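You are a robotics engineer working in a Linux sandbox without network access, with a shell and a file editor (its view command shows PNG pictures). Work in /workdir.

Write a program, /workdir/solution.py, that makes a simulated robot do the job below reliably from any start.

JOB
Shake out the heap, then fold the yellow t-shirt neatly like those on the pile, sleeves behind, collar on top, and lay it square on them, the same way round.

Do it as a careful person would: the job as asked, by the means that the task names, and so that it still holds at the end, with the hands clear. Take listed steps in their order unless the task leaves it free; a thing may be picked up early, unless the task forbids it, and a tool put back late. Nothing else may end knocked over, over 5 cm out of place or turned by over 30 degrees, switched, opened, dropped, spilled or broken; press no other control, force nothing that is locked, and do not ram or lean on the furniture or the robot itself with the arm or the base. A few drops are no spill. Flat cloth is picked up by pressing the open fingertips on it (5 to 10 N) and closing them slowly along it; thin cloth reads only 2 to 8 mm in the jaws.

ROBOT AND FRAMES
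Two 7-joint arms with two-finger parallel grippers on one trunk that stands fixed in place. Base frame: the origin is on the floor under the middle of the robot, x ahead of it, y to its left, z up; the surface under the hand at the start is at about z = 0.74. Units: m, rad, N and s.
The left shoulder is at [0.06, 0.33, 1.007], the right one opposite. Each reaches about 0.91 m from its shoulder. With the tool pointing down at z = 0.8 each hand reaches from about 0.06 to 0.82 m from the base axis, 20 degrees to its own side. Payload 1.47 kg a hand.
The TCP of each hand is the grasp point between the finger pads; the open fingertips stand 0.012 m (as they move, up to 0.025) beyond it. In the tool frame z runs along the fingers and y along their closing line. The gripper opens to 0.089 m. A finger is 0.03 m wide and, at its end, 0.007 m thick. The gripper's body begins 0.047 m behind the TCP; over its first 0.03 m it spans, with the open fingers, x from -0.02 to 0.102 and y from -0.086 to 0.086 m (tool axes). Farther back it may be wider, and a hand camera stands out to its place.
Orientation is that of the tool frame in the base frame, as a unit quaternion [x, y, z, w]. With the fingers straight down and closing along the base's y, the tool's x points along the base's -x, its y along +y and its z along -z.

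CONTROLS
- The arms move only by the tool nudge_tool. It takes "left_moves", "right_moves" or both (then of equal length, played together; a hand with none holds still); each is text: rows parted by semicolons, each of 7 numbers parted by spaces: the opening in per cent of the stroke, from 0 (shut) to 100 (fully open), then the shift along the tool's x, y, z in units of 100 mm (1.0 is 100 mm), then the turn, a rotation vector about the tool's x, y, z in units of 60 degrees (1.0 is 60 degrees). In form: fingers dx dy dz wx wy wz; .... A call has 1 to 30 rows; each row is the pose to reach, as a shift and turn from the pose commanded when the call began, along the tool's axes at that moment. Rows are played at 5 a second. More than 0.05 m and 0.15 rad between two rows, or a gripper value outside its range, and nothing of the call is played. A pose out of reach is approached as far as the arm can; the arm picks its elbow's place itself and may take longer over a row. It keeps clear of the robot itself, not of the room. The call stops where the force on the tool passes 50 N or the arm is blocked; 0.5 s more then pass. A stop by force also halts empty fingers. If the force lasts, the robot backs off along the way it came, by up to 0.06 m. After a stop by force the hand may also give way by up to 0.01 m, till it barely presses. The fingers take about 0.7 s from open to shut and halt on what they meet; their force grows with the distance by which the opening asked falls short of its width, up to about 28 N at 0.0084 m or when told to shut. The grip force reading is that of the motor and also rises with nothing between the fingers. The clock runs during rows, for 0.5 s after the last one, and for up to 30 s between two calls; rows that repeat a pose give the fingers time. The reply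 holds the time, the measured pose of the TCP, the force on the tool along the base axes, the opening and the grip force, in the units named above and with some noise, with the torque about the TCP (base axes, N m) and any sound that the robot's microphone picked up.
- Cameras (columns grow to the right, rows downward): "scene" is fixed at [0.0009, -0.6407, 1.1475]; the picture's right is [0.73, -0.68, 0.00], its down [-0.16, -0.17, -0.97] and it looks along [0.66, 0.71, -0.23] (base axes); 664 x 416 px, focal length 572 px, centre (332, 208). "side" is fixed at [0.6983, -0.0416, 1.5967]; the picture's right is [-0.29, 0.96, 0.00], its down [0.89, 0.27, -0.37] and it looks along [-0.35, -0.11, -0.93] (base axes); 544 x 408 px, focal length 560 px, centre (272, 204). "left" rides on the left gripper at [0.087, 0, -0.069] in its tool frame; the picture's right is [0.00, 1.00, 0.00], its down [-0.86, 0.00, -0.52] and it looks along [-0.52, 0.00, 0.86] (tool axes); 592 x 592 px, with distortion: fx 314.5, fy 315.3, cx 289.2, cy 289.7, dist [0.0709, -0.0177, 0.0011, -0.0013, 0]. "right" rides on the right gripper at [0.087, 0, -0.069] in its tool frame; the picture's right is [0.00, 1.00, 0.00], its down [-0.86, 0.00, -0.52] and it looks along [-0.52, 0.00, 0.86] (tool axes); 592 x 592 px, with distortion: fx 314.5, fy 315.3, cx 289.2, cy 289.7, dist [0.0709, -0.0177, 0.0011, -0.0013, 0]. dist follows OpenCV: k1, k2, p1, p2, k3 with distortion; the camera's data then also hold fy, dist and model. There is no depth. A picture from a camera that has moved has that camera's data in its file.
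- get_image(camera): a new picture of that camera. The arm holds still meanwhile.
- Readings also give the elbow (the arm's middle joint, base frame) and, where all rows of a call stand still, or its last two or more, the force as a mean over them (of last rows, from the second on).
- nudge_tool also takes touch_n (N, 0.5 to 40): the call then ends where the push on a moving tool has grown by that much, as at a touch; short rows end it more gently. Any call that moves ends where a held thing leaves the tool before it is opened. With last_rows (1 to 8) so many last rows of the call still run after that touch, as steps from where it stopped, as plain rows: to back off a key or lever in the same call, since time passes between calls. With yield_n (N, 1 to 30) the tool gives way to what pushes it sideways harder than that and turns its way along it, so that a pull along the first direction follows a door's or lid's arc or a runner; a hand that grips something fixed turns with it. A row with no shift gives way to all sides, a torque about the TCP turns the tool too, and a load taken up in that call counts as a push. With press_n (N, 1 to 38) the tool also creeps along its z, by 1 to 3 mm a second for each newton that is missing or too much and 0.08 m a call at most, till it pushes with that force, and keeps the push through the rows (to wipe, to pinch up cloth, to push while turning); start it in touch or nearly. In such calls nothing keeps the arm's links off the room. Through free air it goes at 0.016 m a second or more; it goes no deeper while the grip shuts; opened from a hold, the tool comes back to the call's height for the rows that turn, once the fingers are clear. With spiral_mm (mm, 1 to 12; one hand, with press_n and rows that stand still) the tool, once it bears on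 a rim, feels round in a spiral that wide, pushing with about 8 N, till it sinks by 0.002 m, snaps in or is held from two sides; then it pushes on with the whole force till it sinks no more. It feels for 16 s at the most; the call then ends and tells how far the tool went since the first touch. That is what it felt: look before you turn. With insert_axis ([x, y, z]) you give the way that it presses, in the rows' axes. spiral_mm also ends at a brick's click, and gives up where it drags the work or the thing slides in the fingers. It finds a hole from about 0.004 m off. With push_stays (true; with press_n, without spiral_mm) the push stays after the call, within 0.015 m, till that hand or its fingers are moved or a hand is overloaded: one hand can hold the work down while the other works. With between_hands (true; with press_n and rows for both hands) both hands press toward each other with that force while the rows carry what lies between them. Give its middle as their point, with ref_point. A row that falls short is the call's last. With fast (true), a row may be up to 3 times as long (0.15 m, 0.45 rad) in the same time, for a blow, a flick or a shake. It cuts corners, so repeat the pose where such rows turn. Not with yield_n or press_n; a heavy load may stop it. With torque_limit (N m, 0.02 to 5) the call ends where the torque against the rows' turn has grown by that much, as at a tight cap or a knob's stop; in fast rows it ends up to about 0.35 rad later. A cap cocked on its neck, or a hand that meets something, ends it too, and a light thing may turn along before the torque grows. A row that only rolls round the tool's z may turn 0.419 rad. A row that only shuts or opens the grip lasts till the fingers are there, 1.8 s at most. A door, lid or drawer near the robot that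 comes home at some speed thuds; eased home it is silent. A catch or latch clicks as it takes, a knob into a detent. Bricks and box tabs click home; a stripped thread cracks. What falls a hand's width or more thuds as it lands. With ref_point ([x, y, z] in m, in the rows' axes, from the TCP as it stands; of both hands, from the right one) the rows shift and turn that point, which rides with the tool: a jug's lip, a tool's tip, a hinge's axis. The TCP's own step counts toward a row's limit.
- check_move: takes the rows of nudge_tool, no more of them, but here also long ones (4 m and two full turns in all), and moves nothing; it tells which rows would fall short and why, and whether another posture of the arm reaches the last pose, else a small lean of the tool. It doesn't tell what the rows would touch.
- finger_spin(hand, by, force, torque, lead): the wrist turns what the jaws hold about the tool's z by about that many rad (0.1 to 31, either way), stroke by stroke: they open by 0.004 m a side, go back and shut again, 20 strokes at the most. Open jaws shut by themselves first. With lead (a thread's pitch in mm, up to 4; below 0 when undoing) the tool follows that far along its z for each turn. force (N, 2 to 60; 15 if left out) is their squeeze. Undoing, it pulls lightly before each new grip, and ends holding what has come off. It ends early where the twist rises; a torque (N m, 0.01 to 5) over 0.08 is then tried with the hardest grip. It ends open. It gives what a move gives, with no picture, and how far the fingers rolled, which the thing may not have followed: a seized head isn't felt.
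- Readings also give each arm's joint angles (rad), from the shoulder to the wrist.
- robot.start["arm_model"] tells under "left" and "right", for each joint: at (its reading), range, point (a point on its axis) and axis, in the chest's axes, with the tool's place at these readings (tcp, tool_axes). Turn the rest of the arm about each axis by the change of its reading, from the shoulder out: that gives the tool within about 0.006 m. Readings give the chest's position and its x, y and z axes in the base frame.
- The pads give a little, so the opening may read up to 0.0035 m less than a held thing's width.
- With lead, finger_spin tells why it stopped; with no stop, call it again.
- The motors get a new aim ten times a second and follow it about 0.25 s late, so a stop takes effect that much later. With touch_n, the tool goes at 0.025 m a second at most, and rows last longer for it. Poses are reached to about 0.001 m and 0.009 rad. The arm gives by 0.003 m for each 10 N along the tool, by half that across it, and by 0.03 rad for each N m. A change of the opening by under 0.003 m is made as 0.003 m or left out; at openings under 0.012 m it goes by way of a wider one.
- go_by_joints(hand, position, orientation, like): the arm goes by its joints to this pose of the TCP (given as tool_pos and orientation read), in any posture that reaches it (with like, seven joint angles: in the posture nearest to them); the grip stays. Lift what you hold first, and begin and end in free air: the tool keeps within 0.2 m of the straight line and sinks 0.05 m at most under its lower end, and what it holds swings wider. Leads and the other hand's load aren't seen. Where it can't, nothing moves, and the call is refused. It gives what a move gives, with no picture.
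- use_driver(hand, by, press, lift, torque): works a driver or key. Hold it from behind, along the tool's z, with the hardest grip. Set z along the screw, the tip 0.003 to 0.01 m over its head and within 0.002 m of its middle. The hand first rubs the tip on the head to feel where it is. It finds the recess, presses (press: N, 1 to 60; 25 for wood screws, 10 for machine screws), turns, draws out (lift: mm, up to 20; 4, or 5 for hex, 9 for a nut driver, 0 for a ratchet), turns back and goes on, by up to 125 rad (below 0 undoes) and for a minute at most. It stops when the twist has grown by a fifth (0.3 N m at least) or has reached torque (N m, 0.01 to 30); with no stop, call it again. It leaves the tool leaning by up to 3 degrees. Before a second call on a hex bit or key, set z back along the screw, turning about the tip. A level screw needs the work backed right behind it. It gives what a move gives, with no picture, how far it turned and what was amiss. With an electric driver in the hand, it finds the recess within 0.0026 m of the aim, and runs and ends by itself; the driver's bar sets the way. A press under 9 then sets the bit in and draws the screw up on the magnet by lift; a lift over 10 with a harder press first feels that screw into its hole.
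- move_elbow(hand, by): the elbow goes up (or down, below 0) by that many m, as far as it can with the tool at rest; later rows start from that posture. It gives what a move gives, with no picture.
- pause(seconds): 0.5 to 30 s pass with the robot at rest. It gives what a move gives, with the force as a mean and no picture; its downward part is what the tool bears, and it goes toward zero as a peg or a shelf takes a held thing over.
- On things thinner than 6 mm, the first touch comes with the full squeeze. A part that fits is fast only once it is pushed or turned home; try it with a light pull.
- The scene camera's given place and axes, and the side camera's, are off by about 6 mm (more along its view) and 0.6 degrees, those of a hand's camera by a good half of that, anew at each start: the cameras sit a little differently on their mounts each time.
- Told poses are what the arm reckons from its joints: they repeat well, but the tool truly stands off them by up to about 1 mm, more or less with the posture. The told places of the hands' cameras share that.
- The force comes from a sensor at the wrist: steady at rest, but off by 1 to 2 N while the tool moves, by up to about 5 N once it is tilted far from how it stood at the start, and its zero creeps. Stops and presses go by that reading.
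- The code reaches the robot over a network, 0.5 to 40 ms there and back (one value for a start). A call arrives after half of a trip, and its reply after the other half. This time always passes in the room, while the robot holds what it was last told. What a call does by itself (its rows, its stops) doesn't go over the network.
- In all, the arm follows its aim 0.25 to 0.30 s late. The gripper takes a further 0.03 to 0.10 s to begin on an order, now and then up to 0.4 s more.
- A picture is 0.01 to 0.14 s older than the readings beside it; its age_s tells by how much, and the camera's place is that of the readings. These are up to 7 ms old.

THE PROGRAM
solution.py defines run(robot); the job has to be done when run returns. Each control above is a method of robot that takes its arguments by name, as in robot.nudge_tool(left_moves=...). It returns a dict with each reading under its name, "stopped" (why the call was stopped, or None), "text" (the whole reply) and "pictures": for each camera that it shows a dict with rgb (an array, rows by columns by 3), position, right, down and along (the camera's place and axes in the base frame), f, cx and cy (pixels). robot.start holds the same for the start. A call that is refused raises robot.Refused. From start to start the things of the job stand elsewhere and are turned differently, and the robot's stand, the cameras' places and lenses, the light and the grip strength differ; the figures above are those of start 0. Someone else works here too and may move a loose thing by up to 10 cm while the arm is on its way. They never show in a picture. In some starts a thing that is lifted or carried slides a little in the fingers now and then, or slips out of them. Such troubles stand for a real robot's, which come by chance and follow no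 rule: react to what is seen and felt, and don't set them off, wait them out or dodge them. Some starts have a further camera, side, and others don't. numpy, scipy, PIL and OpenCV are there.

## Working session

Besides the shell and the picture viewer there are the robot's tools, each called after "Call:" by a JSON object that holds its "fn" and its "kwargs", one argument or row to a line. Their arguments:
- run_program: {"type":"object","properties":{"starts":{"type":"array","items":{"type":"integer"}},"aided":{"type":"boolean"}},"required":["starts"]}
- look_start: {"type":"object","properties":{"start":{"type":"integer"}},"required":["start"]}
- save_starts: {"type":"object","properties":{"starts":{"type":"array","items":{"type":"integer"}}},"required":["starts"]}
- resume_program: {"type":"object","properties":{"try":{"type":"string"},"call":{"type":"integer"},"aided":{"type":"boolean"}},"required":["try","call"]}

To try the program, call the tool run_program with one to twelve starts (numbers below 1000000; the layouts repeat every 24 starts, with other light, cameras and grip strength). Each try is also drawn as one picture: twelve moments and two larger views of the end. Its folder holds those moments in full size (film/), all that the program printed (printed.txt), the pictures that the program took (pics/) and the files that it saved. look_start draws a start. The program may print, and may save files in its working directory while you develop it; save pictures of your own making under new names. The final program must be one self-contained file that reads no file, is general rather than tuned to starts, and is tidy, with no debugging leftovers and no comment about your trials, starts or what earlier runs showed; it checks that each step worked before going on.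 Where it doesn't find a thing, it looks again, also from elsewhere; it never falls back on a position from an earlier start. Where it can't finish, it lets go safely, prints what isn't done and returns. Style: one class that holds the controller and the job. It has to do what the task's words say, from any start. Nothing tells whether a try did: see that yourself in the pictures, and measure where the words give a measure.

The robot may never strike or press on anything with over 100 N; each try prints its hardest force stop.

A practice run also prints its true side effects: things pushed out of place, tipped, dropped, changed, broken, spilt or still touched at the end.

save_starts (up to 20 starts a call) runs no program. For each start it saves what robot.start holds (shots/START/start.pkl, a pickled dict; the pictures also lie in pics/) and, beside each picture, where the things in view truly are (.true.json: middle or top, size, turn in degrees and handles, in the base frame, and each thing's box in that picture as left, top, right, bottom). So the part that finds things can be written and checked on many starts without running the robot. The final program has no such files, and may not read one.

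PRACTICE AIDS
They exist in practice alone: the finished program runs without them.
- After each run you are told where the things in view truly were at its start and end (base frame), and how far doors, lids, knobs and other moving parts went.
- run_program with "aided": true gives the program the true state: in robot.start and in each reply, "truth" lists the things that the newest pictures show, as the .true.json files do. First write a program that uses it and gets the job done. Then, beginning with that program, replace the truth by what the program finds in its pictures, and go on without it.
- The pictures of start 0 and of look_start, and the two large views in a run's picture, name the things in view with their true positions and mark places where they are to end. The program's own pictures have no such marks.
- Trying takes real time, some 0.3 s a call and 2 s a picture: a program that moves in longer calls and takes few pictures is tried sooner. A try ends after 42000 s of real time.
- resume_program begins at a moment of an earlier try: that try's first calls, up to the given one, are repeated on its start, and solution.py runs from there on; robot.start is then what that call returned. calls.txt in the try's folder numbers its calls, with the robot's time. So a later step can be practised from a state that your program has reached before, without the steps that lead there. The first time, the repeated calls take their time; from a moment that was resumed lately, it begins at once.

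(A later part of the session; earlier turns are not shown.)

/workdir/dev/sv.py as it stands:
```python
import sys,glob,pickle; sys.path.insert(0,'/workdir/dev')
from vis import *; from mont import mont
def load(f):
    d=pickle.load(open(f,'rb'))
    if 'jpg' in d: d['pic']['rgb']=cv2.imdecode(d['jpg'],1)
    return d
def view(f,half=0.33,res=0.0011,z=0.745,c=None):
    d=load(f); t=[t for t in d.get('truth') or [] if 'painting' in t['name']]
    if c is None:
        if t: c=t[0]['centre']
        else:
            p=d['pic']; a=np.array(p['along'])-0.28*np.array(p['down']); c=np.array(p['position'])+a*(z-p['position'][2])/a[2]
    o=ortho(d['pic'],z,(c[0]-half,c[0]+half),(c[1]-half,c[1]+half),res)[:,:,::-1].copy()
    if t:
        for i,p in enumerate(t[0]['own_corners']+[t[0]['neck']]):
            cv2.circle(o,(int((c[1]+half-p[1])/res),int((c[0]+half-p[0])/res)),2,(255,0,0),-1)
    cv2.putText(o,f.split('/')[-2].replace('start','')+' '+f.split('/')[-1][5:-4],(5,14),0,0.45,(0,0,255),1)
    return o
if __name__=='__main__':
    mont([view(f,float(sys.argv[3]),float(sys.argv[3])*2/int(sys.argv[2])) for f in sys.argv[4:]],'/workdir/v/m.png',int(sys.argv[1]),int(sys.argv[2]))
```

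```bash
cd /workdir; cat src/job.py src/tail.py dev/e5.py dev/build.sh
```

```text
    # ---- looking ----

    def picture(self, hand):
        return self.robot.get_image(camera=hand)['pictures'][hand]

    def parked(self, hand):
        """A pose out of the way of the other hand and its camera."""
        y = SIDE[hand] * max(0.36, SIDE[hand] * self.area.origin[1] + 0.55)
        return self.pose(hand, (0.36, np.clip(y, -0.7, 0.85)), 1.08, SIDE[hand] * 0.4, opening=100.0)

    def travel(self, goals, dwell=0):
        """Rise clear of the things on the table, then go quickly to these poses."""
        ways = {}
        for hand, goal in goals.items():
            ways[hand] = [goal]
            if any(self.aim[other][2] < HOVER - 0.03 for other in goals):
                ways[hand].insert(0, self.shifted(hand, UP * max(0.0, HOVER - self.aim[hand][2])))
        return self.move(ways, QUICK, dwell)

    def survey(self):
        self.travel({hand: self.viewpoint(hand, (0.53, SIDE[hand] * 0.24), 1.33, 0.47) for hand in HANDS}, 3)
        pictures = {hand: self.picture(hand) for hand in HANDS}
        self.left_edge = self.table_edge(self.plan(pictures['left'], TABLE), np.array([0.6, 0.1]), np.array([0, 1.0]))[1]
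        self.near_edge = self.table_edge(self.plan(pictures['right'], TABLE), np.array([0.45, -0.24]), np.array([-1.0, 0]))[0]
        piles = [(abs(pile.centre[1] - picture['position'][1]), pile) for picture in pictures.values()
                 for pile in self.find_pile(self.plan(picture, self.pile_top))]
        self.pile = min(piles, key=lambda item: item[0])[1]
        self.area = self.choose_area()
        views = [self.plan(picture, TABLE + 0.005) for picture in pictures.values()]
        found = [self.places(mask).mean(0) for mask in map(self.find_shirt, views) if mask is not None]
        return np.mean(found, axis=0) if found else self.in_frame(self.area, 0.25)

    def choose_area(self):
        """Where the shirt is best spread: on the table, clear of the pile and in reach of both hands."""
        along = np.array([0.0, 0.0, 0.27, 0.27, 0.33, 0.33, 0.42, 0.42, 0.15, 0.15])
        side = np.array([0.19, -0.19, 0.22, -0.22, 0.255, -0.255, 0.14, -0.14, 0.17, -0.17])
        best, area = np.inf, None
        for x, y, angle in itertools.product(np.arange(0.03, 0.13, 0.02), np.arange(0.14, 0.42, 0.01), np.arange(-0.4, 0.41, 0.05)):
            frame = SimpleNamespace(origin=np.array([self.near_edge + x, self.left_edge - y]), up=self.heading(angle))
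            rim = self.in_frame(frame, along, side)
            room = np.r_[rim[:, 0] - self.near_edge - 0.025, self.left_edge - rim[:, 1], self.pile_distance(rim) - 0.01]
            far = max(np.linalg.norm(self.in_frame(frame, 0.45, SIDE[hand] * 0.15) - SHOULDER[hand][:2]) for hand in HANDS)
            cost = (10 * np.maximum(-room, 0).sum() + 0.6 * np.maximum(0.02 - room, 0).sum() + 0.12 * abs(angle)
                    + 0.3 * max(far - 0.72, 0) + 4 * max(far - 0.87, 0) + 0.5 * max(0.31 - frame.origin[0], 0))
            if cost < best:
                best, area = cost, frame
        return area

    def look(self, place=None, height=1.3, lean=0.52):
        """Look down on the shirt with the left hand's camera."""
        place = self.in_frame(self.area, 0.1) if place is None else place
        self.travel({'left': self.viewpoint('left', place, height, lean), 'right': self.parked('right')}, 3)
        self.view = self.plan(self.picture('left'), TABLE + 0.005)
        return self.find_shirt(self.view)

    # ---- handling cloth ----

    def grip(self, hand, spot, out, camera=None, tilt=0.0, opening=45.0, anchor=1.0):
        """The pose that sets a hand on the cloth for a pinch, and what that pose costs.

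        The jaws close along the way out over the cloth's edge and meet at the spot. Where the arm must lean to
        get there, it leans about the closing line, which is turned as far as that takes.
        """
        camera = self.outward(hand, spot) if camera is None else camera
        azimuth = self.bearing(self.outward(hand, spot))
        for turn, lean in sorted(itertools.product(np.linspace(-1.5, 1.5, 21), np.arange(0, 0.75, 0.03)),
                                 key=lambda pair: abs(pair[0]) + 2 * pair[1]):
            line = self.heading(self.bearing(out) + turn)
            normal = self.across(line)
            rolls = [self.wrap(self.bearing(sign * normal) - azimuth) for sign in (1, -1)]
            yaw = max((azimuth + roll for roll in rolls if abs(roll) < 2.1), key=lambda yaw: self.heading(yaw) @ camera)
            half = opening * STROKE / 2
            pose = self.pose(hand, spot + anchor * line * half * np.cos(tilt),
                             TABLE + (half + 0.007) * np.sin(tilt) + 0.015 * np.sin(lean), yaw,
                             lean * normal * np.sign(normal @ self.outward(hand, spot)) - tilt * line, opening)
            best = SimpleNamespace(pose=pose, line=line, tilt=tilt, anchor=anchor, cost=abs(turn) + 2 * lean)
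            if self.stretch(hand, pose) <= ARM:
                return best
        best.cost = 9.0
        return best

    def clearance(self, grip):
        """How far the fingers of a pinch stay from the pile."""
        reach = grip.pose[6] * STROKE / 2 + 0.018
        rim = [grip.pose[:2] + a * reach * grip.line + b * 0.016 * self.across(grip.line)
               for a in (-1, -0.5, 0, 0.5, 1) for b in (-1, 1)]
        return self.pile_distance(rim).min()

    def holds(self, hand):
        return self.reading[hand + '_finger_gap'] > 0.0012

    def pinch(self, grips):
        """Press the open fingertips on the cloth and close them slowly along it."""
        def raised(height):
            return {hand: grip.pose + np.r_[UP * height, 0, 0, 0, 0] for hand, grip in grips.items()}
        idle = {hand: self.parked(hand) for hand in HANDS if hand not in grips}
        self.travel({**idle, **raised(HOVER - TABLE)})
        self.move(raised(0.01))
        self.play({hand: [self.aim[hand]] * 4 for hand in grips}, press_n=7)
        rows = {}
        for hand, grip in grips.items():
            rows[hand] = []
            for opening in [*np.linspace(grip.pose[6], 14, 8)[1:], 0.0]:
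                shut = (grip.pose[6] - max(opening, 6)) * STROKE / 2
                shift = np.r_[-grip.anchor * shut * np.cos(grip.tilt) * grip.line, -shut * np.sin(grip.tilt)]
                rows[hand].append(self.shifted(hand, shift, opening))
        if self.P['close'] == 'press':
            self.play({hand: poses[:-1] for hand, poses in rows.items()}, press_n=7)
            self.play({hand: [self.shifted(hand, opening=0.0)] for hand in grips})
        else:
            self.play({hand: [pose - np.r_[UP * self.P['sink'], 0, 0, 0, 0] for pose in poses] for hand, poses in rows.items()})
        return all(self.holds(hand) for hand in grips)

    def let_go(self, hands, opening=32.0, away=(0.0, 0.0)):
        self.move({hand: [self.shifted(hand, opening=opening), self.shifted(hand, np.r_[away, 0.004], opening),
                          self.shifted(hand, np.r_[away, 0.05], opening)] for hand in hands}, 0.15)

    def pair(self, frame, half, points):
        """Waypoints for both hands, side by side over places along a frame."""
        return {hand: [self.pose(hand, self.in_frame(frame, along, SIDE[hand] * half), z, self.carry_yaw[hand])
                       for along, z in points] for hand in HANDS}

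    def hang_and_shake(self, frame, half, along, z):
        self.move(self.pair(frame, half, [(along, z - 0.07), (along, z), (along, z - 0.07), (along, z)]), 0.65, 2)

    # ---- the job ----

    def corner_grip(self, hand, corner, line):
        options = []
        for inset, aside, turn in itertools.product((0.02, 0.03, 0.04), (0, -0.5, 0.5), (0, 0.4, -0.4, 0.8, -0.8, 1.2, -1.2, 1.57)):
            spot = corner.place - inset * self.heading(self.bearing(corner.out) + aside)
            grip = self.grip(hand, spot, self.heading(self.bearing(line) + turn), corner.out, anchor=0.0)
            grip.cost += 40 * (inset - 0.02) + 0.5 * abs(aside) + 0.4 * abs(turn) + 300 * max(0.008 - self.clearance(grip), 0)
            options.append(grip)
            if grip.cost < 0.01:
                break
        return min(options, key=lambda grip: grip.cost)

    def shake_by_corners(self, mask):
        pair = max(itertools.combinations(self.corners(mask), 2),
                   key=lambda two: np.linalg.norm(two[0].place - two[1].place) + 0.02 * (two[0].turn + two[1].turn))
        left, right = sorted(pair, key=lambda corner: -corner.place[1])
        ahead = -self.across(self.unit(left.place - right.place))
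        grips = {'left': self.corner_grip('left', left, ahead), 'right': self.corner_grip('right', right, ahead)}
        if not self.pinch(grips):
            self.let_go(HANDS)
            return False
        area = self.area
        self.carry_yaw = {hand: self.aim[hand][3] + self.wrap(self.bearing(area.up) - self.bearing(ahead)) for hand in HANDS}
        lift = {hand: [self.shifted(hand, UP * 0.1)] + way for hand, way in self.pair(area, 0.2, [(0.12, 1.15)]).items()}
        self.move(lift)
        self.move(self.pair(area, 0.28, [(0.12, 1.15)]), 0.025, touch_n=2.5)
        half = np.linalg.norm(self.aim['left'][:2] - self.aim['right'][:2]) / 2 - 0.008
        self.hang_and_shake(area, half, 0.12, 1.15)
        self.move(self.pair(area, half, [(0.0, 1.1), (0.0, 1.04), (0.14, 0.89), (0.26, 0.8), (0.34, 0.765)]))
        self.let_go(HANDS)
        return True

    def shake_by_hem(self, mask, hem):
        grips = {}
        for hand in HANDS:
            corner = self.farthest(mask, hem, [-1, SIDE[hand]])
            way = {'A': [-1, 0], 'B': [0, SIDE[hand]], 'C': [-0.707, 0.707 * SIDE[hand]]}[self.P['hem']]
            inset = {'A': [0.018, 0.017], 'B': [0.014, 0.02], 'C': [0.02, 0.02]}[self.P['hem']]
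            spot = self.in_frame(hem, corner[0] + inset[0], corner[1] - SIDE[hand] * inset[1])
            grips[hand] = self.grip(hand, spot, self.in_frame(hem, *way) - hem.origin, hem.up + SIDE[hand] * self.across(hem.up))
        if not self.pinch(grips):
            self.let_go(HANDS)
            return False
        area = self.area
        half = np.linalg.norm(self.aim['left'][:2] - self.aim['right'][:2]) / 2
        turn = self.wrap(self.bearing(area.up) - self.bearing(hem.up))
        self.carry_yaw = {hand: self.aim[hand][3] + turn for hand in HANDS}
        self.move(self.pair(area, half, [(0.1, 0.9), (0.25, 1.26)]))
        self.hang_and_shake(area, half, 0.25, 1.26)
        self.move(self.pair(area, half, [(0.46, 1.22), (0.46, 1.16), (0.29, 0.97), (0.12, 0.81), (0.05, 0.765), (0.02, 0.752)]))
        self.let_go(HANDS, away=-0.01 * area.up)
        return True

    def fold_over(self, spot, target, height, tilt=0.0):
        """With the hand that is better placed, pinch the cloth's edge at a spot and lay it over to the target."""
        out = self.unit(spot - target)
        grips = {hand: self.grip(hand, spot, out, tilt=tilt) for hand in HANDS}
        hand = min(HANDS, key=lambda hand: grips[hand].cost + max(np.linalg.norm(place - SHOULDER[hand][:2]) for place in (spot, target)))
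        if self.pinch({hand: grips[hand]}):
            start = self.aim[hand]
            span = np.linalg.norm(target - spot)
            way = [self.pose(hand, start[:2] + share * (target - start[:2]), TABLE + height + rise * span, lean=start[4:6])
                   for share, rise in ((0.08, 0.08), (0.28, 0.23), (0.5, 0.28), (0.75, 0.19), (0.93, 0.05), (1.0, 0.0))]
            self.move({hand: way}, 0.16)
        self.let_go([hand], away=-0.008 * out)

    def fold_sides(self, mask, shirt):
        for side in (-1, 1):
            half = self.pile.width / 2
            corner = self.farthest(mask, shirt, [-1, side], end=0.1)
            cuff = self.farthest(mask, shirt, [0.1, side], 0.24, 0.37)
            folds = [(cuff[0] - 0.008, abs(cuff[1]) - 0.024, half), (corner[0] + 0.018, abs(corner[1]) - 0.018, half - self.P['taper'])]
            for along, reach, line in folds[::self.P['order']]:
                self.fold_over(self.in_frame(shirt, along, side * reach), self.in_frame(shirt, along, side * (2 * line - reach + 0.002)), 0.014)
            self.robot.tag = 'side%d' % side
            mask = self.look()
        return mask

    def fold_half(self, strip):
        line = strip.length - self.pile.length
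        self.fold_over(self.in_frame(strip, 0.022), self.in_frame(strip, 2 * line - 0.022 - 0.01), 0.02, 0.1)

    def stack(self, packet):
        pile = self.pile
        spot = self.in_frame(packet, self.P['catch'])
        near, far = (pile.centre + sign * pile.length / 2 * pile.up for sign in (-1, 1))
        def strain(hand):
            distance = [np.linalg.norm(place - SHOULDER[hand][:2]) for place in (spot, far)]
            return max(distance[0] - 0.68, distance[1] - 0.8)
        hand = min(HANDS, key=strain)
        swing = self.bearing(self.outward(hand, spot)) - self.bearing(packet.up) - self.bearing(self.outward(hand, near)) + self.bearing(pile.up)
        grip = self.grip(hand, spot, -packet.up, np.sign(swing) * self.across(packet.up), self.P['tilt'], 55.0)
        if not self.pinch({hand: grip}):
            self.let_go([hand])
            return False
        yaw = self.aim[hand][3] + self.wrap(self.bearing(pile.up) - self.bearing(packet.up)) - np.pi * np.sign(self.aim[hand][3] - self.bearing(packet.up))
        lift = [self.pose(hand, self.in_frame(packet, along), z) for along, z in ((0.04, 0.8), (0.12, 0.92), (0.18, 1.06))]
        self.move({hand: lift}, 0.18)
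        top, drop = self.pile_top, packet.length - self.P['catch']
        self.move({hand: self.pose(hand, far - 0.01 * pile.up, top + drop + 0.05, yaw)}, 0.2, 3)
        self.hook(hand)
        slant = np.clip(0.2 + 1.8 * (np.linalg.norm(near - SHOULDER[hand][:2]) - 0.42), 0, self.P['lean'])
        way = [self.pose(hand, near + along * pile.up, top + z, yaw, lean * slant * pile.up) for along, z, lean in
               ((pile.length - 0.01, drop + 0.01, 0), (0.14, 0.14, 0.4), (0.06, 0.06, 0.8), (0.025, 0.03, 1), (0.018, 0.016, 1))]
        self.move({hand: way}, 0.12)
        self.let_go([hand], 30.0, -0.03 * np.sin(slant) * pile.up)
        self.final_hand = hand
        return True


def run(robot):
    ShirtFolder(robot).work()
KEYS=@KEYS@
VAR={0:dict(),1:dict(),2:dict(),3:dict()}
class Dev(ShirtFolder):
    def hook(s,hand):
        s.robot.tag='hang'; s.robot.get_image(camera='scene')
    def work(s):
        k=s.robot.start['left_tool_pos']; n=min(KEYS,key=lambda n:np.linalg.norm(np.array(KEYS[n])-k)); i=[0,1,2,3,4,5,8,9,10,12,13,14].index(n) if n in [0,1,2,3,4,5,8,9,10,12,13,14] else n%12
        s.P=dict(close=['plain','press'][i%2],sink=0.001,hem='ABC'[i%3],order=[1,-1][i//2%2],taper=[0.0,0.009][i//6],tilt=[0.0,0.25,0.6][i//4],catch=0.028,lean=[0.7,0.15][(i+i//4)%2])
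        print('layout',n,s.P)
        s.robot.tag='over'; heap=s.survey(); print(s.near_edge,s.left_edge,s.pile,s.area)
        for attempt in range(2):
            s.robot.tag='heap'; m=s.look(heap-[0.02,0],1.2,0.3)
            if s.shake_by_corners(m): break
        for attempt in range(2):
            s.robot.tag='lay1'; m=s.look(); hem=s.square_up(m,s.find_hem(m),0.04,0.2); print(hem)
            if s.shake_by_hem(m,hem): break
        s.robot.tag='lay2'; m=s.look(); shirt=s.square_up(m,s.find_hem(m),0.05,0.22); print(shirt)
        m=s.fold_sides(m,shirt)
        strip=s.square_up(m,shirt,0.06,0.34); print(strip)
        s.fold_half(strip)
        for attempt in range(2):
            s.robot.tag='half'; m=s.look(s.in_frame(strip,0.28),1.2,0.4); packet=s.square_up(m,strip,0.26,0.37); print(packet)
            if s.stack(packet): break
        s.travel({'left':s.parked('left')})
        s.travel({'right':s.viewpoint('right',s.pile.centre-[0.02,0],1.2,0.4)},3); s.robot.tag='end'; s.picture('right')
#!/bin/bash
cd /workdir
parts="src/head.py src/motion.py src/see.py src/job.py"
if [ -z "$1" ]; then cat $parts src/tail.py > solution.py; else cat $parts dev/devbase.py dev/$1.py > solution.py
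[ -f dev/keys.txt ] || (cd dev; python3 -c "from lay import L; print({n:d['key'] for n,d in L.items()})" > keys.txt)
python3 - <<'F'
s=open('solution.py').read().replace('@KEYS@',open('dev/keys.txt').read().strip()); open('solution.py','w').write(s)
F
fi
python3 -m py_compile solution.py
```

```bash
cd /workdir; cat dev/devbase.py dev/fake.py dev/st.py dev/lay.py dev/pt.py; ls runs/010_start0 runs/010_start0/pics; cat runs/010_start0/log.txt | head -120
```

```text
import pickle, time, sys, traceback
LOG=open('log.txt','a')
def print(*a,**k):
    LOG.write('  print: '+' '.join(map(str,a))+'\n'); LOG.flush()
def f3(v): return '['+' '.join('%.3f'%x for x in np.ravel(v))+']'
class Spy:
    def __init__(s,robot):
        s.r=robot; s.start=robot.start; s.Refused=robot.Refused; s.n=0; s.t=robot.start.get('t',0); s.t0=time.time(); s.last=robot.start; s.truth=robot.start.get('truth'); s.tag=''
    def log(s,*a): LOG.write('[%d %.1f|%.0f] '%(s.n,s.t,time.time()-s.t0)+' '.join(map(str,a))+'\n'); LOG.flush()
    def note(s,name,r,kw):
        s.n+=1; s.t=r.get('t',s.t); s.last=r
        hs=[h for h in HANDS if kw.get(h+'_moves')] or HANDS
        s.log('  .',name[:5],len((kw.get('left_moves') or kw.get('right_moves') or '').split(';')),{k:v for k,v in kw.items() if 'moves' not in k} or '',
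              *['%s%s F%s g%.4f/%.0f q(%s)'%(h[0].upper(),f3(r[h+'_tool_pos']),r[h+'_force'],r[h+'_finger_gap'],r[h+'_grip_force'],' '.join('%.1f'%x for x in r[h+'_joint angles'])) for h in hs])
        for l in r['text'].split('\n'):
            if not l.startswith(('left_','right_','t:','chest','left joints','right joints')): s.log('  >>',l[:230])
        return r
    def nudge_tool(s,**kw): return s.note('nudge',s.r.nudge_tool(**kw),kw)
    def pause(s,**kw): return s.note('pause',s.r.pause(**kw),kw)
    def __getattr__(s,name):
        return lambda **kw: s.note(name,getattr(s.r,name)(**kw),kw)
    def get_image(s,camera):
        r=s.r.get_image(camera=camera); s.n+=1; s.truth=r.get('truth')
        t=[q for q in s.truth or [] if 'painting' in q['name']]
        s.log('  pic',camera,s.tag,*([f3(t[0]['own_corners']),f3(t[0]['neck']),t[0]['lies_open'],t[0]['top_z']] if t else []))
        p={k:v for k,v in r['pictures'][camera].items() if k!='rgb'}
        pickle.dump({'pic':p,'cam':camera,'tag':s.tag,'n':s.n,'jpg':cv2.imencode('.png',r['pictures'][camera]['rgb'])[1],'state':{k:v for k,v in s.last.items() if k not in('pictures','arm_model')},'truth':s.truth},open('shot_%03d_%s_%s.pkl'%(s.n,camera,s.tag),'wb'))
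        return r
def run(robot):
    spy=Spy(robot)
    try: Dev(spy).work()
    except Exception as e:
        traceback.print_exc(file=LOG); sys.stdout.write('ERR '+repr(e)[:200]+'\n')
    spy.log('end'); LOG.flush()
from mock import *
import cv2,os
from lay import L
EDGE={0:(.33,.26),1:(.526,.2),12:(.23,.258),13:(.334,.306),14:(.534,.254),16:(.436,.26),2:(.674,.212),20:(.434,.208),3:(.534,.262),5:(.478,.216),8:(.736,.258),9:(.386,.208),10:(.68,.21),4:(.5,.21)}
PILE={14:((.77,-.16),28),22:((.70,-.30),-33)}
HEAP=np.array([(0,.125),(.03,.075),(.06,.08),(.085,0),(.06,-.07),(.035,-.09),(0,-.125),(-.09,-.05),(-.07,.02),(-.075,.07)])
def sym(p): p=np.array(p,float); return np.r_[p,p[::-1]*[1,-1]]
SH={'lay1':sym([(0,.16),(.25,.16),(.31,.24),(.3,.14)]),'lay2':sym([(0,.16),(.27,.16),(.265,.2),(.32,.245),(.385,.14),(.44,.055),(.425,0)]),
    'side':sym([(0,.09),(.42,.09),(.44,.055),(.425,0)]),'half':sym([(.22,.09),(.42,.09),(.44,.055),(.425,0)])}
SH['side-1']=np.r_[SH['lay2'][:7],SH['side'][4:]]; SH['side1']=SH['side']
class Fake(Mock):
    def __init__(s,n):
        super().__init__(n); s.n=n; d=L[n]
        s.pc,a=PILE[n] if n in PILE else (d['pile'][0]['centre'][:2],d['pile'][0]['yaw']+90); s.pc=np.array(s.pc); s.pa=np.radians(a)
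        s.le,s.ne=EDGE.get(n,(s.pc[1]+0.68,0.25)); s.state_fn=None
    def shirt(s):
        tag=s.dev.robot.tag
        if tag in('over','heap'):
            c=np.array(L[s.n]['heap'][0]['own_corners'])[2:,:2]; u=c[0]-c[1]; u/=np.linalg.norm(u); return c.mean(0)+[.01,0]+HEAP@np.array([[u[1],-u[0]],u])
        if tag in SH: return s.dev.in_frame(s.dev.area,SH[tag][:,0],SH[tag][:,1])
    def get_image(s,camera):
        if camera not in s.arm: return {'pictures':{camera:{'rgb':np.zeros((4,4,3),np.uint8)}}}
        x,R,_,_=s.arm[camera].fk(s.q[camera]); c,sn=np.cos(np.radians(31.2)),np.sin(np.radians(31.2))
        p=dict(position=x+R@[.087,0,-.069],right=R@[0,1.,0],down=R@[-c,0,-sn],along=R@[-sn,0,c],f=314.5,cx=289.2,cy=289.7)
        def px(P,z):
            d=np.c_[P,np.full(len(P),z)]-p['position']; w=np.maximum(d@p['along'],.05); return np.int32(np.c_[p['cx']+p['f']*(d@p['right'])/w,p['cy']+p['f']*(d@p['down'])/w]*16)
        im=np.full((592,592,3),190,np.uint8); fill=lambda P,z,col:cv2.fillPoly(im,[px(np.array(P),z)],col,cv2.LINE_AA,4)
        fill([(s.ne,s.le),(1.1,s.le),(1.1,-.9),(s.ne,-.9)],.74,(100,100,100))
        sh=s.shirt()
        if sh is not None: fill(sh,.745,(235,220,110))
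        M=np.array([[np.cos(s.pa),np.sin(s.pa)],[-np.sin(s.pa),np.cos(s.pa)]]); sq=np.array([(1,1),(1,-1),(-1,-1),(-1,1)])
        fill(s.pc+sq*[.11,.09]@M,.782,(235,220,110))
        for i in range(5):
            for j in range(5): fill(s.pc+(sq*.009+[-.056+(i-2)*.018,(j-2)*.018])@M,.782,(220,100,100) if (i+j)%2 else (120,140,220))
        p['rgb']=im; return {'pictures':{camera:p},'truth':None}
def trial(n):
    os.makedirs('/tmp/mock/%d'%n,exist_ok=True); os.chdir('/tmp/mock/%d'%n); os.system('rm -f log.txt *.pkl')
    g={}; exec(compile(open('/workdir/solution.py').read(),'/workdir/solution.py','exec'),g); m=Fake(n)
    init=g['Dev'].__init__
    def hook(self,r): init(self,r); m.dev=self
    g['Dev'].__init__=hook; g['run'](m); txt=open('log.txt').read()
    a=getattr(m.dev,'area',None)
    return '%d t=%.0f calls=%d clear=%.3f %s area %s\n'%(n,m.t,m.calls,m.minclear,sorted(set(c for c,_ in m.note)),a and (a.origin.round(2),round(np.degrees(m.dev.bearing(a.up)))))+''.join(l[:200]+'\n' for l in txt.split('\n') if '>>' in l)+(txt[txt.index('Traceback'):][-600:] if 'Traceback' in txt else '')
if __name__=='__main__':
    from multiprocessing import Pool
    with Pool(2) as P:
        for r in P.imap(trial,[int(a) for a in sys.argv[1:]] or range(24)): print(r,end='')
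# usage: st.py run px cols tagregex starts...
import sys,glob,re; sys.path.insert(0,'/workdir/dev')
from sv import *
run,px,cols,tag=sys.argv[1],int(sys.argv[2]),int(sys.argv[3]),sys.argv[4]
ds=[f'/workdir/runs/{run}_start{n}' for n in sys.argv[5:]] or sorted(glob.glob(f'/workdir/runs/{run}_*'),key=lambda d:int(re.findall(r'\d+$',d)[0]))
ims=[]
for d in ds:
    for f in sorted(glob.glob(d+'/shot*.pkl')):
        t=f[:-4].split('_')[-1]
        if re.fullmatch(tag,t) and 'scene' not in f and '_side_' not in f:
            half=0.17 if t in('half','end','heap') else 0.28
            q=load(f); c=None
            tr=[t for t in q.get('truth') or [] if 'painting' in t['name']]
            if tr: P=np.array(tr[0]['own_corners']+[tr[0]['neck']]); c=(P.min(0)+P.max(0))/2 if half>0.2 else tr[0]['centre']
            elif q.get('focus') is not None: c=q['focus']
            ims.append(view(f,half,2*half/px,0.795 if t=='end' else 0.745,c))
mont(ims,'/workdir/v/m.png',cols,px)
import json,glob,pickle,numpy as np
L={}
for n in range(24):
    th={}
    for f in sorted(glob.glob(f'/workdir/shots/{n}/pics/*.true.json')):
        for t in json.load(open(f))['things']: th[(t['name'],tuple(t['centre']))]=t
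    st=pickle.load(open(f'/workdir/shots/{n}/start.pkl','rb'))
    T=list(th.values())
    p=sorted([t for t in T if 'folded' in t['name']],key=lambda t:-t['centre'][2]); h=[t for t in T if 'painting' in t['name']]
    L[n]=dict(pile=p,heap=h,key=st['left_tool_pos'],other=[t for t in T if 'shirt' not in t['name']])
if __name__=='__main__':
    for n,d in L.items():
        p=d['pile'][0]; h=d['heap'][0]; c=np.array(p['centre'][:2]); a=np.radians(p['yaw']+90); u=np.array([np.cos(a),np.sin(a)])
        far=c+u*0.115; near=c-u*0.115; v=np.array([-u[1],u[0]])
        print(n,'pile',p['centre'][:2],round(p['yaw']+90),'heap',h['centre'][:2],'Rfar %.2f Rnear %.2f | Lfar %.2f Lnear %.2f'%(np.linalg.norm(far-[0.06,-0.33]),np.linalg.norm(near-[0.06,-0.33]),np.linalg.norm(far+v*0.08-[0.06,0.33]),np.linalg.norm(near+v*0.08-[0.06,0.33])),d['key'])
import sys,glob,os,time; sys.path.insert(0,'/workdir/dev')
from sv import *
src=''.join(open('/workdir/src/%s.py'%p).read() for p in ('head','motion','see','job') if os.path.exists('/workdir/src/%s.py'%p))
G={}; exec(compile(src,'all','exec'),G); SF=G['ShirtFolder']; CELL=G['CELL']; ORIGIN=G['ORIGIN']
def blank():
    s=SF.__new__(SF); s.near_edge,s.left_edge=0.0,1.0; s.pile=None; s.pile_top=0.782; return s
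def draw(v,box=(0.15,1.0,-0.8,0.8),pts=(),polys=(),label='',scale=1):
    im=np.uint8(v.raw)[:,:,::-1].copy(); im[~v.seen]//=4
    im=cv2.resize(im,None,fx=scale,fy=scale,interpolation=cv2.INTER_LINEAR)
    for m,c in((v.cloth,(255,0,0)),(v.printed,(0,160,0))):
        m=cv2.resize(np.uint8(m),None,fx=scale,fy=scale,interpolation=cv2.INTER_NEAREST)
        cv2.drawContours(im,cv2.findContours(m,cv2.RETR_LIST,cv2.CHAIN_APPROX_NONE)[0],-1,c,1)
    px=lambda p:np.int32(np.rint(((np.asarray(p)[...,:2]-ORIGIN)/CELL+0.5)*scale-0.5))[...,::-1]
    for p in pts: cv2.circle(im,tuple(map(int,px(p))),3,(0,0,255),-1)
    for p in polys: cv2.polylines(im,[px(np.array(p)).copy()],True,(0,0,255),1)
    a,b=px([box[0],box[2]]),px([box[1],box[3]]); im=im[max(a[1],0):b[1],max(a[0],0):b[0]][::-1,::-1].copy()
    cv2.putText(im,label,(5,16),0,0.5,(0,0,255),1); return im
def rect(p): 
    n=SF.across(p.up); return [p.centre+a*p.up*p.length/2+b*n*p.width/2 for a,b in((1,1),(1,-1),(-1,-1),(-1,1))]
runs/010_start0:
calls.txt
film
film.png
log.txt
pics
printed.txt
shot_003_left_over.pkl
shot_004_right_over.pkl
shot_006_left_heap.pkl
shot_017_left_lay1.pkl
shot_027_left_lay2.pkl
shot_040_left_side-1.pkl
shot_053_left_side1.pkl
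shot_061_left_half.pkl
shot_069_scene_hang.pkl
shot_074_right_end.pkl
solution.py

runs/010_start0/pics:
000_left.json
000_left.png
000_right.json
000_right.png
000_scene.json
000_scene.png
000_side.json
000_side.png
003_left.json
003_left.png
004_right.json
004_right.png
007_left.json
007_left.png
021_left.json
021_left.png
035_left.json
035_left.png
053_left.json
053_left.png
070_left.json
070_left.png
080_left.json
080_left.png
090_scene.json
090_scene.png
096_right.json
096_right.png
  print: layout 0 {'close': 'plain', 'sink': 0.001, 'hem': 'A', 'order': 1, 'taper': 0.0, 'tilt': 0.0, 'catch': 0.028, 'lean': 0.7}
[1 2.4|5]   . nudge 8 {'fast': True} L[0.473 0.222 1.211] F[-0.4, 0.2, 0.0] g0.0888/0 q(0.1 -0.4 0.2 1.9 -0.0 1.3 -0.1) R[0.482 -0.252 1.205] F[1.3, 0.7, -0.6] g0.0888/0 q(0.6 -0.4 -0.3 1.9 -0.3 1.3 0.0)
[2 3.7|7]   . nudge 4 {'fast': True} L[0.483 0.240 1.230] F[0.2, 0.7, 0.0] g0.0888/0 q(0.0 -0.4 0.2 1.9 -0.0 1.2 0.2) R[0.483 -0.241 1.230] F[0.9, 0.8, -0.6] g0.0888/0 q(0.6 -0.4 -0.2 1.9 -0.3 1.3 0.4)
[3 3.7|9]   pic left over [0.660 -0.063 0.741 0.587 -0.057 0.741 0.551 0.054 0.741 0.621 -0.138 0.741] [0.503 -0.015 0.745] 0.21 0.851
[4 3.7|9]   pic right over [0.660 -0.063 0.741 0.587 -0.057 0.741 0.551 0.054 0.741 0.621 -0.138 0.741] [0.503 -0.015 0.745] 0.21 0.851
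  print: 0.26 0.33 namespace(centre=array([ 0.64272699, -0.3144134 ]), up=array([ 0.98778675, -0.15581184]), width=np.float64(0.183), length=np.float64(0.2197), mark=array([ 0.58716398, -0.30564898])) namespace(origin=array([0.31, 0.06]), up=array([ 1.00000000e+00, -1.11022302e-16]))
[5 6.3|15]   . nudge 6 {'fast': True} L[0.505 -0.052 1.108] F[-0.1, 0.4, -0.1] g0.0888/0 q(0.2 0.2 0.6 1.5 -0.4 1.3 0.9) R[0.359 -0.490 1.104] F[0.3, 0.1, 0.2] g0.0888/0 q(0.3 -0.6 -0.6 2.1 -0.3 1.6 0.2)
[6 6.3|16]   pic left heap [0.660 -0.063 0.741 0.587 -0.057 0.741 0.551 0.054 0.741 0.621 -0.138 0.741] [0.503 -0.015 0.745] 0.21 0.851
[7 7.9|20]   . nudge 5 {'fast': True} L[0.556 0.052 0.897] F[-0.8, -0.5, 1.6] g0.0396/0 q(-0.1 0.5 0.7 1.7 -0.4 1.1 -0.5) R[0.630 -0.147 0.895] F[0.8, -0.3, 2.2] g0.0396/0 q(0.5 0.5 -0.3 1.6 0.2 1.1 1.5)
[8 9.8|42]   . nudge 3  L[0.557 0.054 0.776] F[0.0, 0.1, 0.2] g0.0396/0 q(0.0 0.7 0.6 1.8 -0.5 0.8 -0.4) R[0.632 -0.146 0.774] F[0.1, -0.2, 0.2] g0.0396/0 q(0.5 0.7 -0.2 1.7 0.2 0.8 1.4)
[9 11.2|75]   . nudge 4 {'press_n': 7} L[0.558 0.054 0.768] F[-1.1, 0.7, 6.5] g0.0400/2 q(0.0 0.7 0.6 1.8 -0.5 0.8 -0.4) R[0.634 -0.145 0.765] F[-0.3, -0.3, 3.9] g0.0396/1 q(0.5 0.7 -0.2 1.7 0.2 0.8 1.4)
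[10 19.3|343]   . nudge 8  L[0.558 0.052 0.769] F[-2.0, -0.9, 7.9] g0.0048/4 q(0.0 0.7 0.6 1.8 -0.5 0.8 -0.4) R[0.635 -0.145 0.765] F[1.1, 0.3, 5.8] g0.0044/28 q(0.5 0.7 -0.2 1.7 0.2 0.8 1.4)
[11 23.0|446]   . nudge 12  L[0.431 0.260 1.170] F[0.2, -0.3, -0.4] g0.0033/28 q(-0.4 -0.3 0.5 1.7 0.1 1.7 -1.5) R[0.434 -0.138 1.172] F[0.2, 0.3, -0.1] g0.0041/28 q(0.7 -0.1 -0.2 1.6 -0.0 1.7 2.1)
[12 25.2|497]   . nudge 17 {'touch_n': 2.5} L[0.431 0.290 1.170] F[0.1, -2.4, -0.3] g0.0033/28 q(-0.4 -0.3 0.4 1.7 0.1 1.7 -1.6) R[0.433 -0.167 1.172] F[0.1, 2.4, -0.4] g0.0041/28 q(0.7 -0.2 -0.2 1.6 -0.0 1.7 2.0)
[12 25.2|497]   >> stopped in row 8 (left hand): the force on the tool changed by as much as was asked; the commanded pose now lies on the row's line, as far along as the tool got
[13 27.0|533]   . nudge 6 {'fast': True} L[0.430 0.281 1.175] F[-0.1, -1.0, -0.2] g0.0033/28 q(-0.4 -0.3 0.4 1.7 0.1 1.7 -1.6) R[0.430 -0.160 1.175] F[-0.2, 0.7, -0.1] g0.0041/28 q(0.7 -0.2 -0.2 1.6 -0.0 1.7 2.0)
[14 31.7|621]   . nudge 16  L[0.649 0.281 0.790] F[0.0, -0.8, 0.2] g0.0033/28 q(-0.3 0.7 0.5 1.7 -0.4 0.9 -1.3) R[0.650 -0.161 0.790] F[0.0, 0.6, 0.1] g0.0041/28 q(0.5 0.7 -0.3 1.6 0.2 0.9 1.7)
[15 34.0|643]   . nudge 4  L[0.649 0.280 0.839] F[0.1, -0.4, 0.0] g0.0281/0 q(-0.3 0.6 0.5 1.7 -0.3 1.0 -1.3) R[0.650 -0.161 0.840] F[0.3, -0.1, 0.4] g0.0281/0 q(0.5 0.6 -0.3 1.6 0.2 1.0 1.7)
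[16 36.5|647]   . nudge 9 {'fast': True} L[0.369 0.061 1.196] F[0.3, 0.4, 0.1] g0.0888/0 q(-0.3 -0.8 0.7 2.0 0.3 1.3 0.4) R[0.361 -0.490 1.104] F[0.1, -0.1, 0.3] g0.0888/0 q(0.3 -0.6 -0.5 2.1 -0.3 1.6 0.2)
[17 36.5|648]   pic left lay1 [0.408 -0.124 0.747 0.399 0.192 0.749 0.644 0.278 0.748 0.655 -0.142 0.757] [0.550 0.062 0.746] 0.64 0.774
  print: namespace(origin=array([0.40003499, 0.03422058]), up=array([ 0.9997373 , -0.02291989]), half=np.float64(0.1645), length=np.float64(0.29200000000000004))
[18 39.0|652]   . nudge 5 {'fast': True} L[0.403 0.172 0.895] F[-0.1, -0.2, 0.2] g0.0400/0 q(-0.9 -0.6 1.2 2.4 0.7 1.1 1.4) R[0.412 -0.113 0.893] F[0.1, -0.2, 0.3] g0.0396/0 q(1.1 -0.1 -0.5 2.4 -0.1 0.9 -0.9)
[19 41.0|667]   . nudge 3  L[0.404 0.174 0.775] F[0.2, -0.5, -0.1] g0.0400/0 q(-1.3 -0.5 1.8 2.5 0.9 0.7 1.3) R[0.412 -0.110 0.775] F[0.2, 0.2, 0.1] g0.0396/0 q(1.0 0.2 -0.4 2.4 0.2 0.5 -1.1)
[20 42.4|688]   . nudge 4 {'press_n': 7} L[0.405 0.173 0.766] F[-0.6, 0.6, 3.8] g0.0400/0 q(-1.3 -0.5 1.9 2.5 0.9 0.7 1.3) R[0.412 -0.109 0.764] F[-0.3, -0.8, 3.1] g0.0396/0 q(1.0 0.2 -0.4 2.4 0.2 0.5 -1.1)
[21 45.1|750]   . nudge 8  L[0.423 0.173 0.767] F[-1.3, 1.2, 10.3] g0.0033/28 q(-1.4 -0.6 1.9 2.5 0.9 0.7 1.3) R[0.430 -0.108 0.765] F[-1.0, 0.2, 6.4] g0.0037/28 q(1.0 0.3 -0.4 2.4 0.2 0.5 -1.2)
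[22 48.4|823]   . nudge 13  L[0.556 0.202 1.280] F[0.1, -0.1, -0.5] g0.0033/28 q(-2.2 -0.4 1.9 0.8 0.6 1.9 1.6) R[0.555 -0.085 1.279] F[1.2, 0.8, -0.9] g0.0037/28 q(0.8 0.3 -0.5 0.9 0.2 1.7 -1.2)
[23 50.9|870]   . nudge 6 {'fast': True} L[0.556 0.203 1.280] F[0.0, -0.3, -0.4] g0.0030/28 q(-2.2 -0.4 1.8 0.8 0.6 1.9 1.6) R[0.555 -0.084 1.279] F[0.8, 0.5, -0.7] g0.0037/28 q(0.8 0.3 -0.6 0.9 0.2 1.7 -1.2)
[24 56.6|968]   . nudge 22  L[0.329 0.201 0.773] F[-0.2, -0.1, 0.2] g0.0030/28 q(-0.8 -0.5 1.4 2.8 0.9 0.6 1.4) R[0.330 -0.082 0.774] F[0.3, 0.3, 0.5] g0.0037/28 q(1.1 0.1 -0.4 2.6 0.1 0.5 -0.9)
[25 58.1|985]   . nudge 4  L[0.319 0.201 0.824] F[-0.2, 0.1, 0.0] g0.0281/0 q(-0.6 -0.7 1.1 2.8 0.8 0.9 1.4) R[0.320 -0.083 0.824] F[0.1, 0.0, 0.2] g0.0285/0 q(1.2 -0.1 -0.5 2.6 -0.1 0.6 -0.7)
[26 61.2|989]   . nudge 9 {'fast': True} L[0.368 0.061 1.194] F[0.0, 0.2, -0.1] g0.0888/0 q(-0.2 -0.7 0.7 2.0 0.2 1.3 0.4) R[0.362 -0.492 1.102] F[-0.1, 0.1, 0.2] g0.0888/0 q(0.4 -0.6 -0.6 2.1 -0.3 1.6 0.2)
[27 61.2|990]   pic left lay2 [0.312 -0.092 0.750 0.316 0.221 0.745 0.613 0.229 0.748 0.617 -0.088 0.741] [0.734 0.066 0.743] 0.92 0.771
  print: namespace(origin=array([0.31199989, 0.06193025]), up=array([ 0.99985209, -0.01719856]), half=np.float64(0.1635), length=np.float64(0.438))
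[28 63.0|993]   . nudge 5 {'fast': True} L[0.362 0.610 1.103] F[-0.3, -0.1, 1.3] g0.0888/1 q(-0.4 -0.2 -0.3 1.9 -0.1 1.5 -0.3) R[0.599 -0.150 0.892] F[0.8, -1.6, 0.9] g0.0400/0 q(0.7 0.4 -0.4 1.7 0.2 1.0 0.2)
[29 64.9|1006]   . nudge 3  R[0.598 -0.147 0.771] F[0.2, 0.0, -0.1] g0.0400/0 q(0.6 0.6 -0.4 1.8 0.3 0.8 0.2)
[30 66.2|1022]   . nudge 4 {'press_n': 7} R[0.598 -0.146 0.763] F[-1.8, 0.7, 7.1] g0.0403/1 q(0.6 0.6 -0.3 1.8 0.3 0.7 0.1)
[31 68.9|1060]   . nudge 8  R[0.600 -0.130 0.764] F[-1.6, -1.2, 9.6] g0.0030/27 q(0.6 0.7 -0.3 1.8 0.3 0.8 0.2)
[32 72.4|1107]   . nudge 11  R[0.602 0.053 0.774] F[-0.1, 0.1, 0.2] g0.0030/28 q(0.8 0.9 -0.3 1.3 0.3 1.0 0.5)
[33 74.2|1128]   . nudge 4  R[0.601 0.060 0.823] F[0.6, -0.2, 0.0] g0.0289/0 q(0.8 0.9 -0.3 1.2 0.2 1.1 0.5)
[34 76.4|1131]   . nudge 4 {'fast': True} L[0.363 0.612 1.101] F[-0.1, -0.1, 0.0] g0.0888/0 q(-0.4 -0.2 -0.3 1.9 -0.1 1.5 -0.3) R[0.336 -0.100 0.891] F[0.0, 0.1, 0.2] g0.0396/0 q(1.0 -0.3 -0.3 2.5 -0.1 0.9 0.8)
[35 77.5|1133]   . nudge 3  R[0.337 -0.101 0.771] F[-0.2, 0.1, 0.3] g0.0396/0 q(1.0 0.1 -0.3 2.6 0.1 0.4 0.7)
[36 78.9|1135]   . nudge 4 {'press_n': 7} R[0.336 -0.100 0.763] F[-1.8, -1.5, 8.1] g0.0403/2 q(1.0 0.1 -0.3 2.6 0.1 0.4 0.7)
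[37 81.5|1139]   . nudge 8  R[0.337 -0.082 0.763] F[-1.1, -1.8, 11.1] g0.0000/23 q(1.0 0.1 -0.3 2.6 0.1 0.4 0.7)
[38 83.5|1147]   . nudge 4  R[0.336 -0.076 0.809] F[0.4, -0.2, 0.0] g0.0281/0 q(1.1 -0.0 -0.3 2.6 -0.0 0.6 0.8)
[39 86.6|1152]   . nudge 9 {'fast': True} L[0.369 0.061 1.194] F[0.3, 0.5, 0.2] g0.0888/0 q(-0.2 -0.7 0.7 2.0 0.2 1.3 0.5) R[0.357 -0.492 1.099] F[0.0, 0.1, 0.3] g0.0888/0 q(0.6 -0.7 -0.7 2.1 -0.4 1.6 0.4)
[40 86.6|1153]   pic left side-1 [0.306 -0.013 0.748 0.316 0.221 0.745 0.613 0.229 0.748 0.611 0.006 0.762] [0.734 0.066 0.742] 0.75 0.771
[41 88.9|1156]   . nudge 4 {'fast': True} L[0.632 0.250 0.891] F[0.3, -0.4, -0.2] g0.0403/0 q(-0.4 0.5 0.6 1.7 -0.3 1.1 0.3) R[0.358 -0.492 1.100] F[0.0, 0.1, 0.1] g0.0888/0 q(0.6 -0.7 -0.7 2.1 -0.4 1.6 0.4)
[42 90.8|1177]   . nudge 3  L[0.632 0.251 0.770] F[0.1, -0.7, 0.6] g0.0403/1 q(-0.3 0.7 0.5 1.8 -0.5 0.8 0.4)
[43 92.1|1201]   . nudge 4 {'press_n': 7} L[0.633 0.250 0.768] F[-1.8, -0.7, 6.5] g0.0407/1 q(-0.3 0.7 0.5 1.8 -0.5 0.8 0.4)
[44 94.8|1262]   . nudge 8  L[0.635 0.236 0.769] F[-1.7, 2.4, 9.5] g0.0052/4 q(-0.3 0.7 0.5 1.7 -0.5 0.8 0.4)
[45 97.3|1322]   . nudge 10  L[0.631 0.068 0.774] F[0.1, 0.5, 1.4] g0.0052/5 q(0.0 0.8 0.5 1.5 -0.5 0.9 0.7)
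[46 98.9|1354]   . nudge 4  L[0.631 0.059 0.824] F[-0.2, 0.1, 0.1] g0.0285/0 q(0.0 0.8 0.5 1.4 -0.4 1.0 0.7)
[47 100.3|1365]   . nudge 4 {'fast': True} L[0.337 0.220 0.891] F[-0.2, 0.8, -0.3] g0.0396/0 q(-0.2 -0.6 0.6 2.7 0.4 1.0 0.1) R[0.358 -0.491 1.100] F[0.2, -0.2, -0.3] g0.0888/0 q(0.6 -0.7 -0.7 2.1 -0.4 1.6 0.4)
[48 101.4|1372]   . nudge 3  L[0.336 0.220 0.771] F[0.2, 0.0, 0.1] g0.0396/0 q(-0.3 -0.1 0.7 2.8 0.2 0.4 0.2)
[49 102.8|1395]   . nudge 4 {'press_n': 7} L[0.337 0.219 0.766] F[-2.6, -1.0, 9.1] g0.0400/1 q(-0.3 -0.1 0.7 2.9 0.2 0.4 0.2)
[50 105.0|1432]   . nudge 8  L[0.338 0.203 0.766] F[-0.2, 3.1, 10.1] g0.0000/21 q(-0.3 -0.1 0.8 2.8 0.2 0.4 0.3)
[51 107.7|1478]   . nudge 4  L[0.336 0.194 0.813] F[0.1, -0.4, 0.0] g0.0281/0 q(-0.2 -0.3 0.7 2.8 0.3 0.6 0.2)
[52 109.6|1482]   . nudge 7 {'fast': True} L[0.370 0.061 1.197] F[0.0, 0.4, -0.1] g0.0888/0 q(-0.2 -0.7 0.7 2.0 0.2 1.3 0.5) R[0.358 -0.492 1.100] F[0.2, -0.1, 0.2] g0.0888/0 q(0.6 -0.7 -0.7 2.1 -0.4 1.6 0.4)
[53 109.6|1483]   pic left side1 [0.306 -0.007 0.748 0.333 0.167 0.764 0.615 0.104 0.754 0.610 0.006 0.763] [0.734 0.065 0.742] 0.57 0.783
  print: namespace(origin=array([0.32138383, 0.07087599]), up=array([ 0.99781355, -0.06609168]), half=np.float64(0.1015), length=np.float64(0.431))
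[54 111.5|1486]   . nudge 5 {'fast': True} L[0.322 0.071 0.897] F[-0.5, 0.2, 0.5] g0.0400/0 q(0.3 -0.3 0.5 2.6 0.2 0.8 -1.0) R[0.358 -0.492 1.100] F[0.2, 0.0, -0.1] g0.0888/0 q(0.6 -0.7 -0.7 2.1 -0.4 1.6 0.4)
[55 112.7|1488]   . nudge 3  L[0.322 0.070 0.778] F[-0.4, 0.3, 0.2] g0.0400/0 q(0.1 0.0 0.6 2.7 -0.3 0.4 -0.6)
[56 114.0|1496]   . nudge 4 {'press_n': 7} L[0.322 0.069 0.767] F[-0.1, -0.2, 0.3] g0.0400/0 q(0.2 0.1 0.6 2.7 -0.4 0.3 -0.5)
[57 116.1|1527]   . nudge 8  L[0.342 0.068 0.767] F[-2.9, 2.1, 10.8] g0.0037/6 q(0.2 0.1 0.6 2.6 -0.4 0.3 -0.5)
[58 120.0|1600]   . nudge 16  L[0.709 0.045 0.784] F[-0.1, 0.0, 0.2] g0.0033/6 q(0.2 1.0 0.4 1.1 -0.4 1.0 -1.0)
[59 121.6|1630]   . nudge 4  L[0.717 0.044 0.836] F[0.2, 0.2, 0.1] g0.0285/0 q(0.2 1.0 0.4 1.0 -0.4 1.1 -1.1)
[60 123.9|1642]   . nudge 9 {'fast': True} L[0.547 0.053 1.102] F[0.0, -0.1, 0.4] g0.0888/0 q(0.3 0.0 0.3 1.8 -0.3 1.0 0.7) R[0.358 -0.492 1.100] F[0.1, 0.0, 0.2] g0.0888/0 q(0.6 -0.7 -0.7 2.1 -0.4 1.6 0.4)
[61 123.9|1643]   pic left half [0.684 0.067 0.776 0.633 0.059 0.789 0.620 0.105 0.752 0.632 0.004 0.751] [0.734 0.065 0.742] 0.28 0.798
  print: namespace(origin=array([0.53174719, 0.06805215]), up=array([ 0.99422137, -0.10734932]), half=np.float64(0.10450000000000001), length=np.float64(0.22))
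[62 126.1|1647]   . nudge 6 {'fast': True} L[0.359 0.610 1.104] F[-0.2, 0.2, -0.1] g0.0888/0 q(-0.1 -0.3 -0.6 1.9 -0.1 1.5 -0.2) R[0.533 0.066 0.890] F[0.4, -0.4, 0.9] g0.0492/0 q(1.1 0.6 -0.5 1.5 0.3 1.1 -1.0)
[63 127.4|1665]   . nudge 3  R[0.533 0.065 0.770] F[0.0, -0.1, 0.3] g0.0492/0 q(1.1 0.8 -0.5 1.6 0.4 0.9 -1.0)
[64 128.8|1696]   . nudge 4 {'press_n': 7} R[0.535 0.066 0.763] F[0.3, -1.1, 5.3] g0.0496/1 q(1.1 0.8 -0.5 1.6 0.4 0.9 -1.0)
[65 130.9|1819]   . nudge 8  R[0.556 0.065 0.765] F[-2.7, -0.5, 10.0] g0.0048/8 q(1.0 0.9 -0.5 1.5 0.4 0.9 -1.0)
[66 133.9|1998]   . nudge 12  R[0.703 0.045 1.077] F[1.3, 0.4, -1.8] g0.0044/7 q(0.7 0.8 -0.5 0.8 0.4 1.2 -1.1)
[67 138.9|2202]   . nudge 21  R[0.735 -0.281 1.049] F[0.5, 0.2, -0.5] g0.0044/7 q(0.5 0.8 -0.9 0.9 0.7 1.5 1.1)
[68 140.6|2257]   . nudge 6  R[0.739 -0.328 1.044] F[0.6, -0.1, -0.5] g0.0044/7 q(0.4 0.9 -0.9 0.8 0.7 1.6 1.5)
[69 140.6|2259]   pic scene hang [0.709 -0.284 0.799 0.682 -0.360 0.808 0.714 -0.377 0.799 0.762 -0.278 0.887] [0.707 -0.337 0.829] 0.14 1.043
[70 144.2|2374]   . nudge 14  R[0.544 -0.299 0.819] F[1.3, 0.2, -0.1] g0.0044/7 q(1.3 0.5 -1.2 2.4 0.9 0.4 1.2)
[71 145.7|2410]   . nudge 4  R[0.536 -0.297 0.869] F[0.6, 0.5, -0.2] g0.0263/0 q(1.6 0.4 -1.5 2.4 0.7 0.5 1.3)
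[72 146.4|2411]   . nudge 1 {'fast': True} L[0.359 0.611 1.104] F[-0.4, 0.0, 0.0] g0.0888/0 q(-0.1 -0.3 -0.6 1.9 -0.1 1.5 -0.2)
[73 148.6|2417]   . nudge 8 {'fast': True} R[0.571 -0.314 1.100] F[1.5, 0.6, -0.4] g0.0888/0 q(2.2 0.3 -2.3 2.0 0.3 1.0 -0.2)
[74 148.6|2418]   pic right end [0.699 -0.289 0.783 0.673 -0.361 0.783 0.700 -0.379 0.787 0.754 -0.254 0.775] [0.712 -0.340 0.783] 0.26 0.851
[74 148.6|2418] end
```

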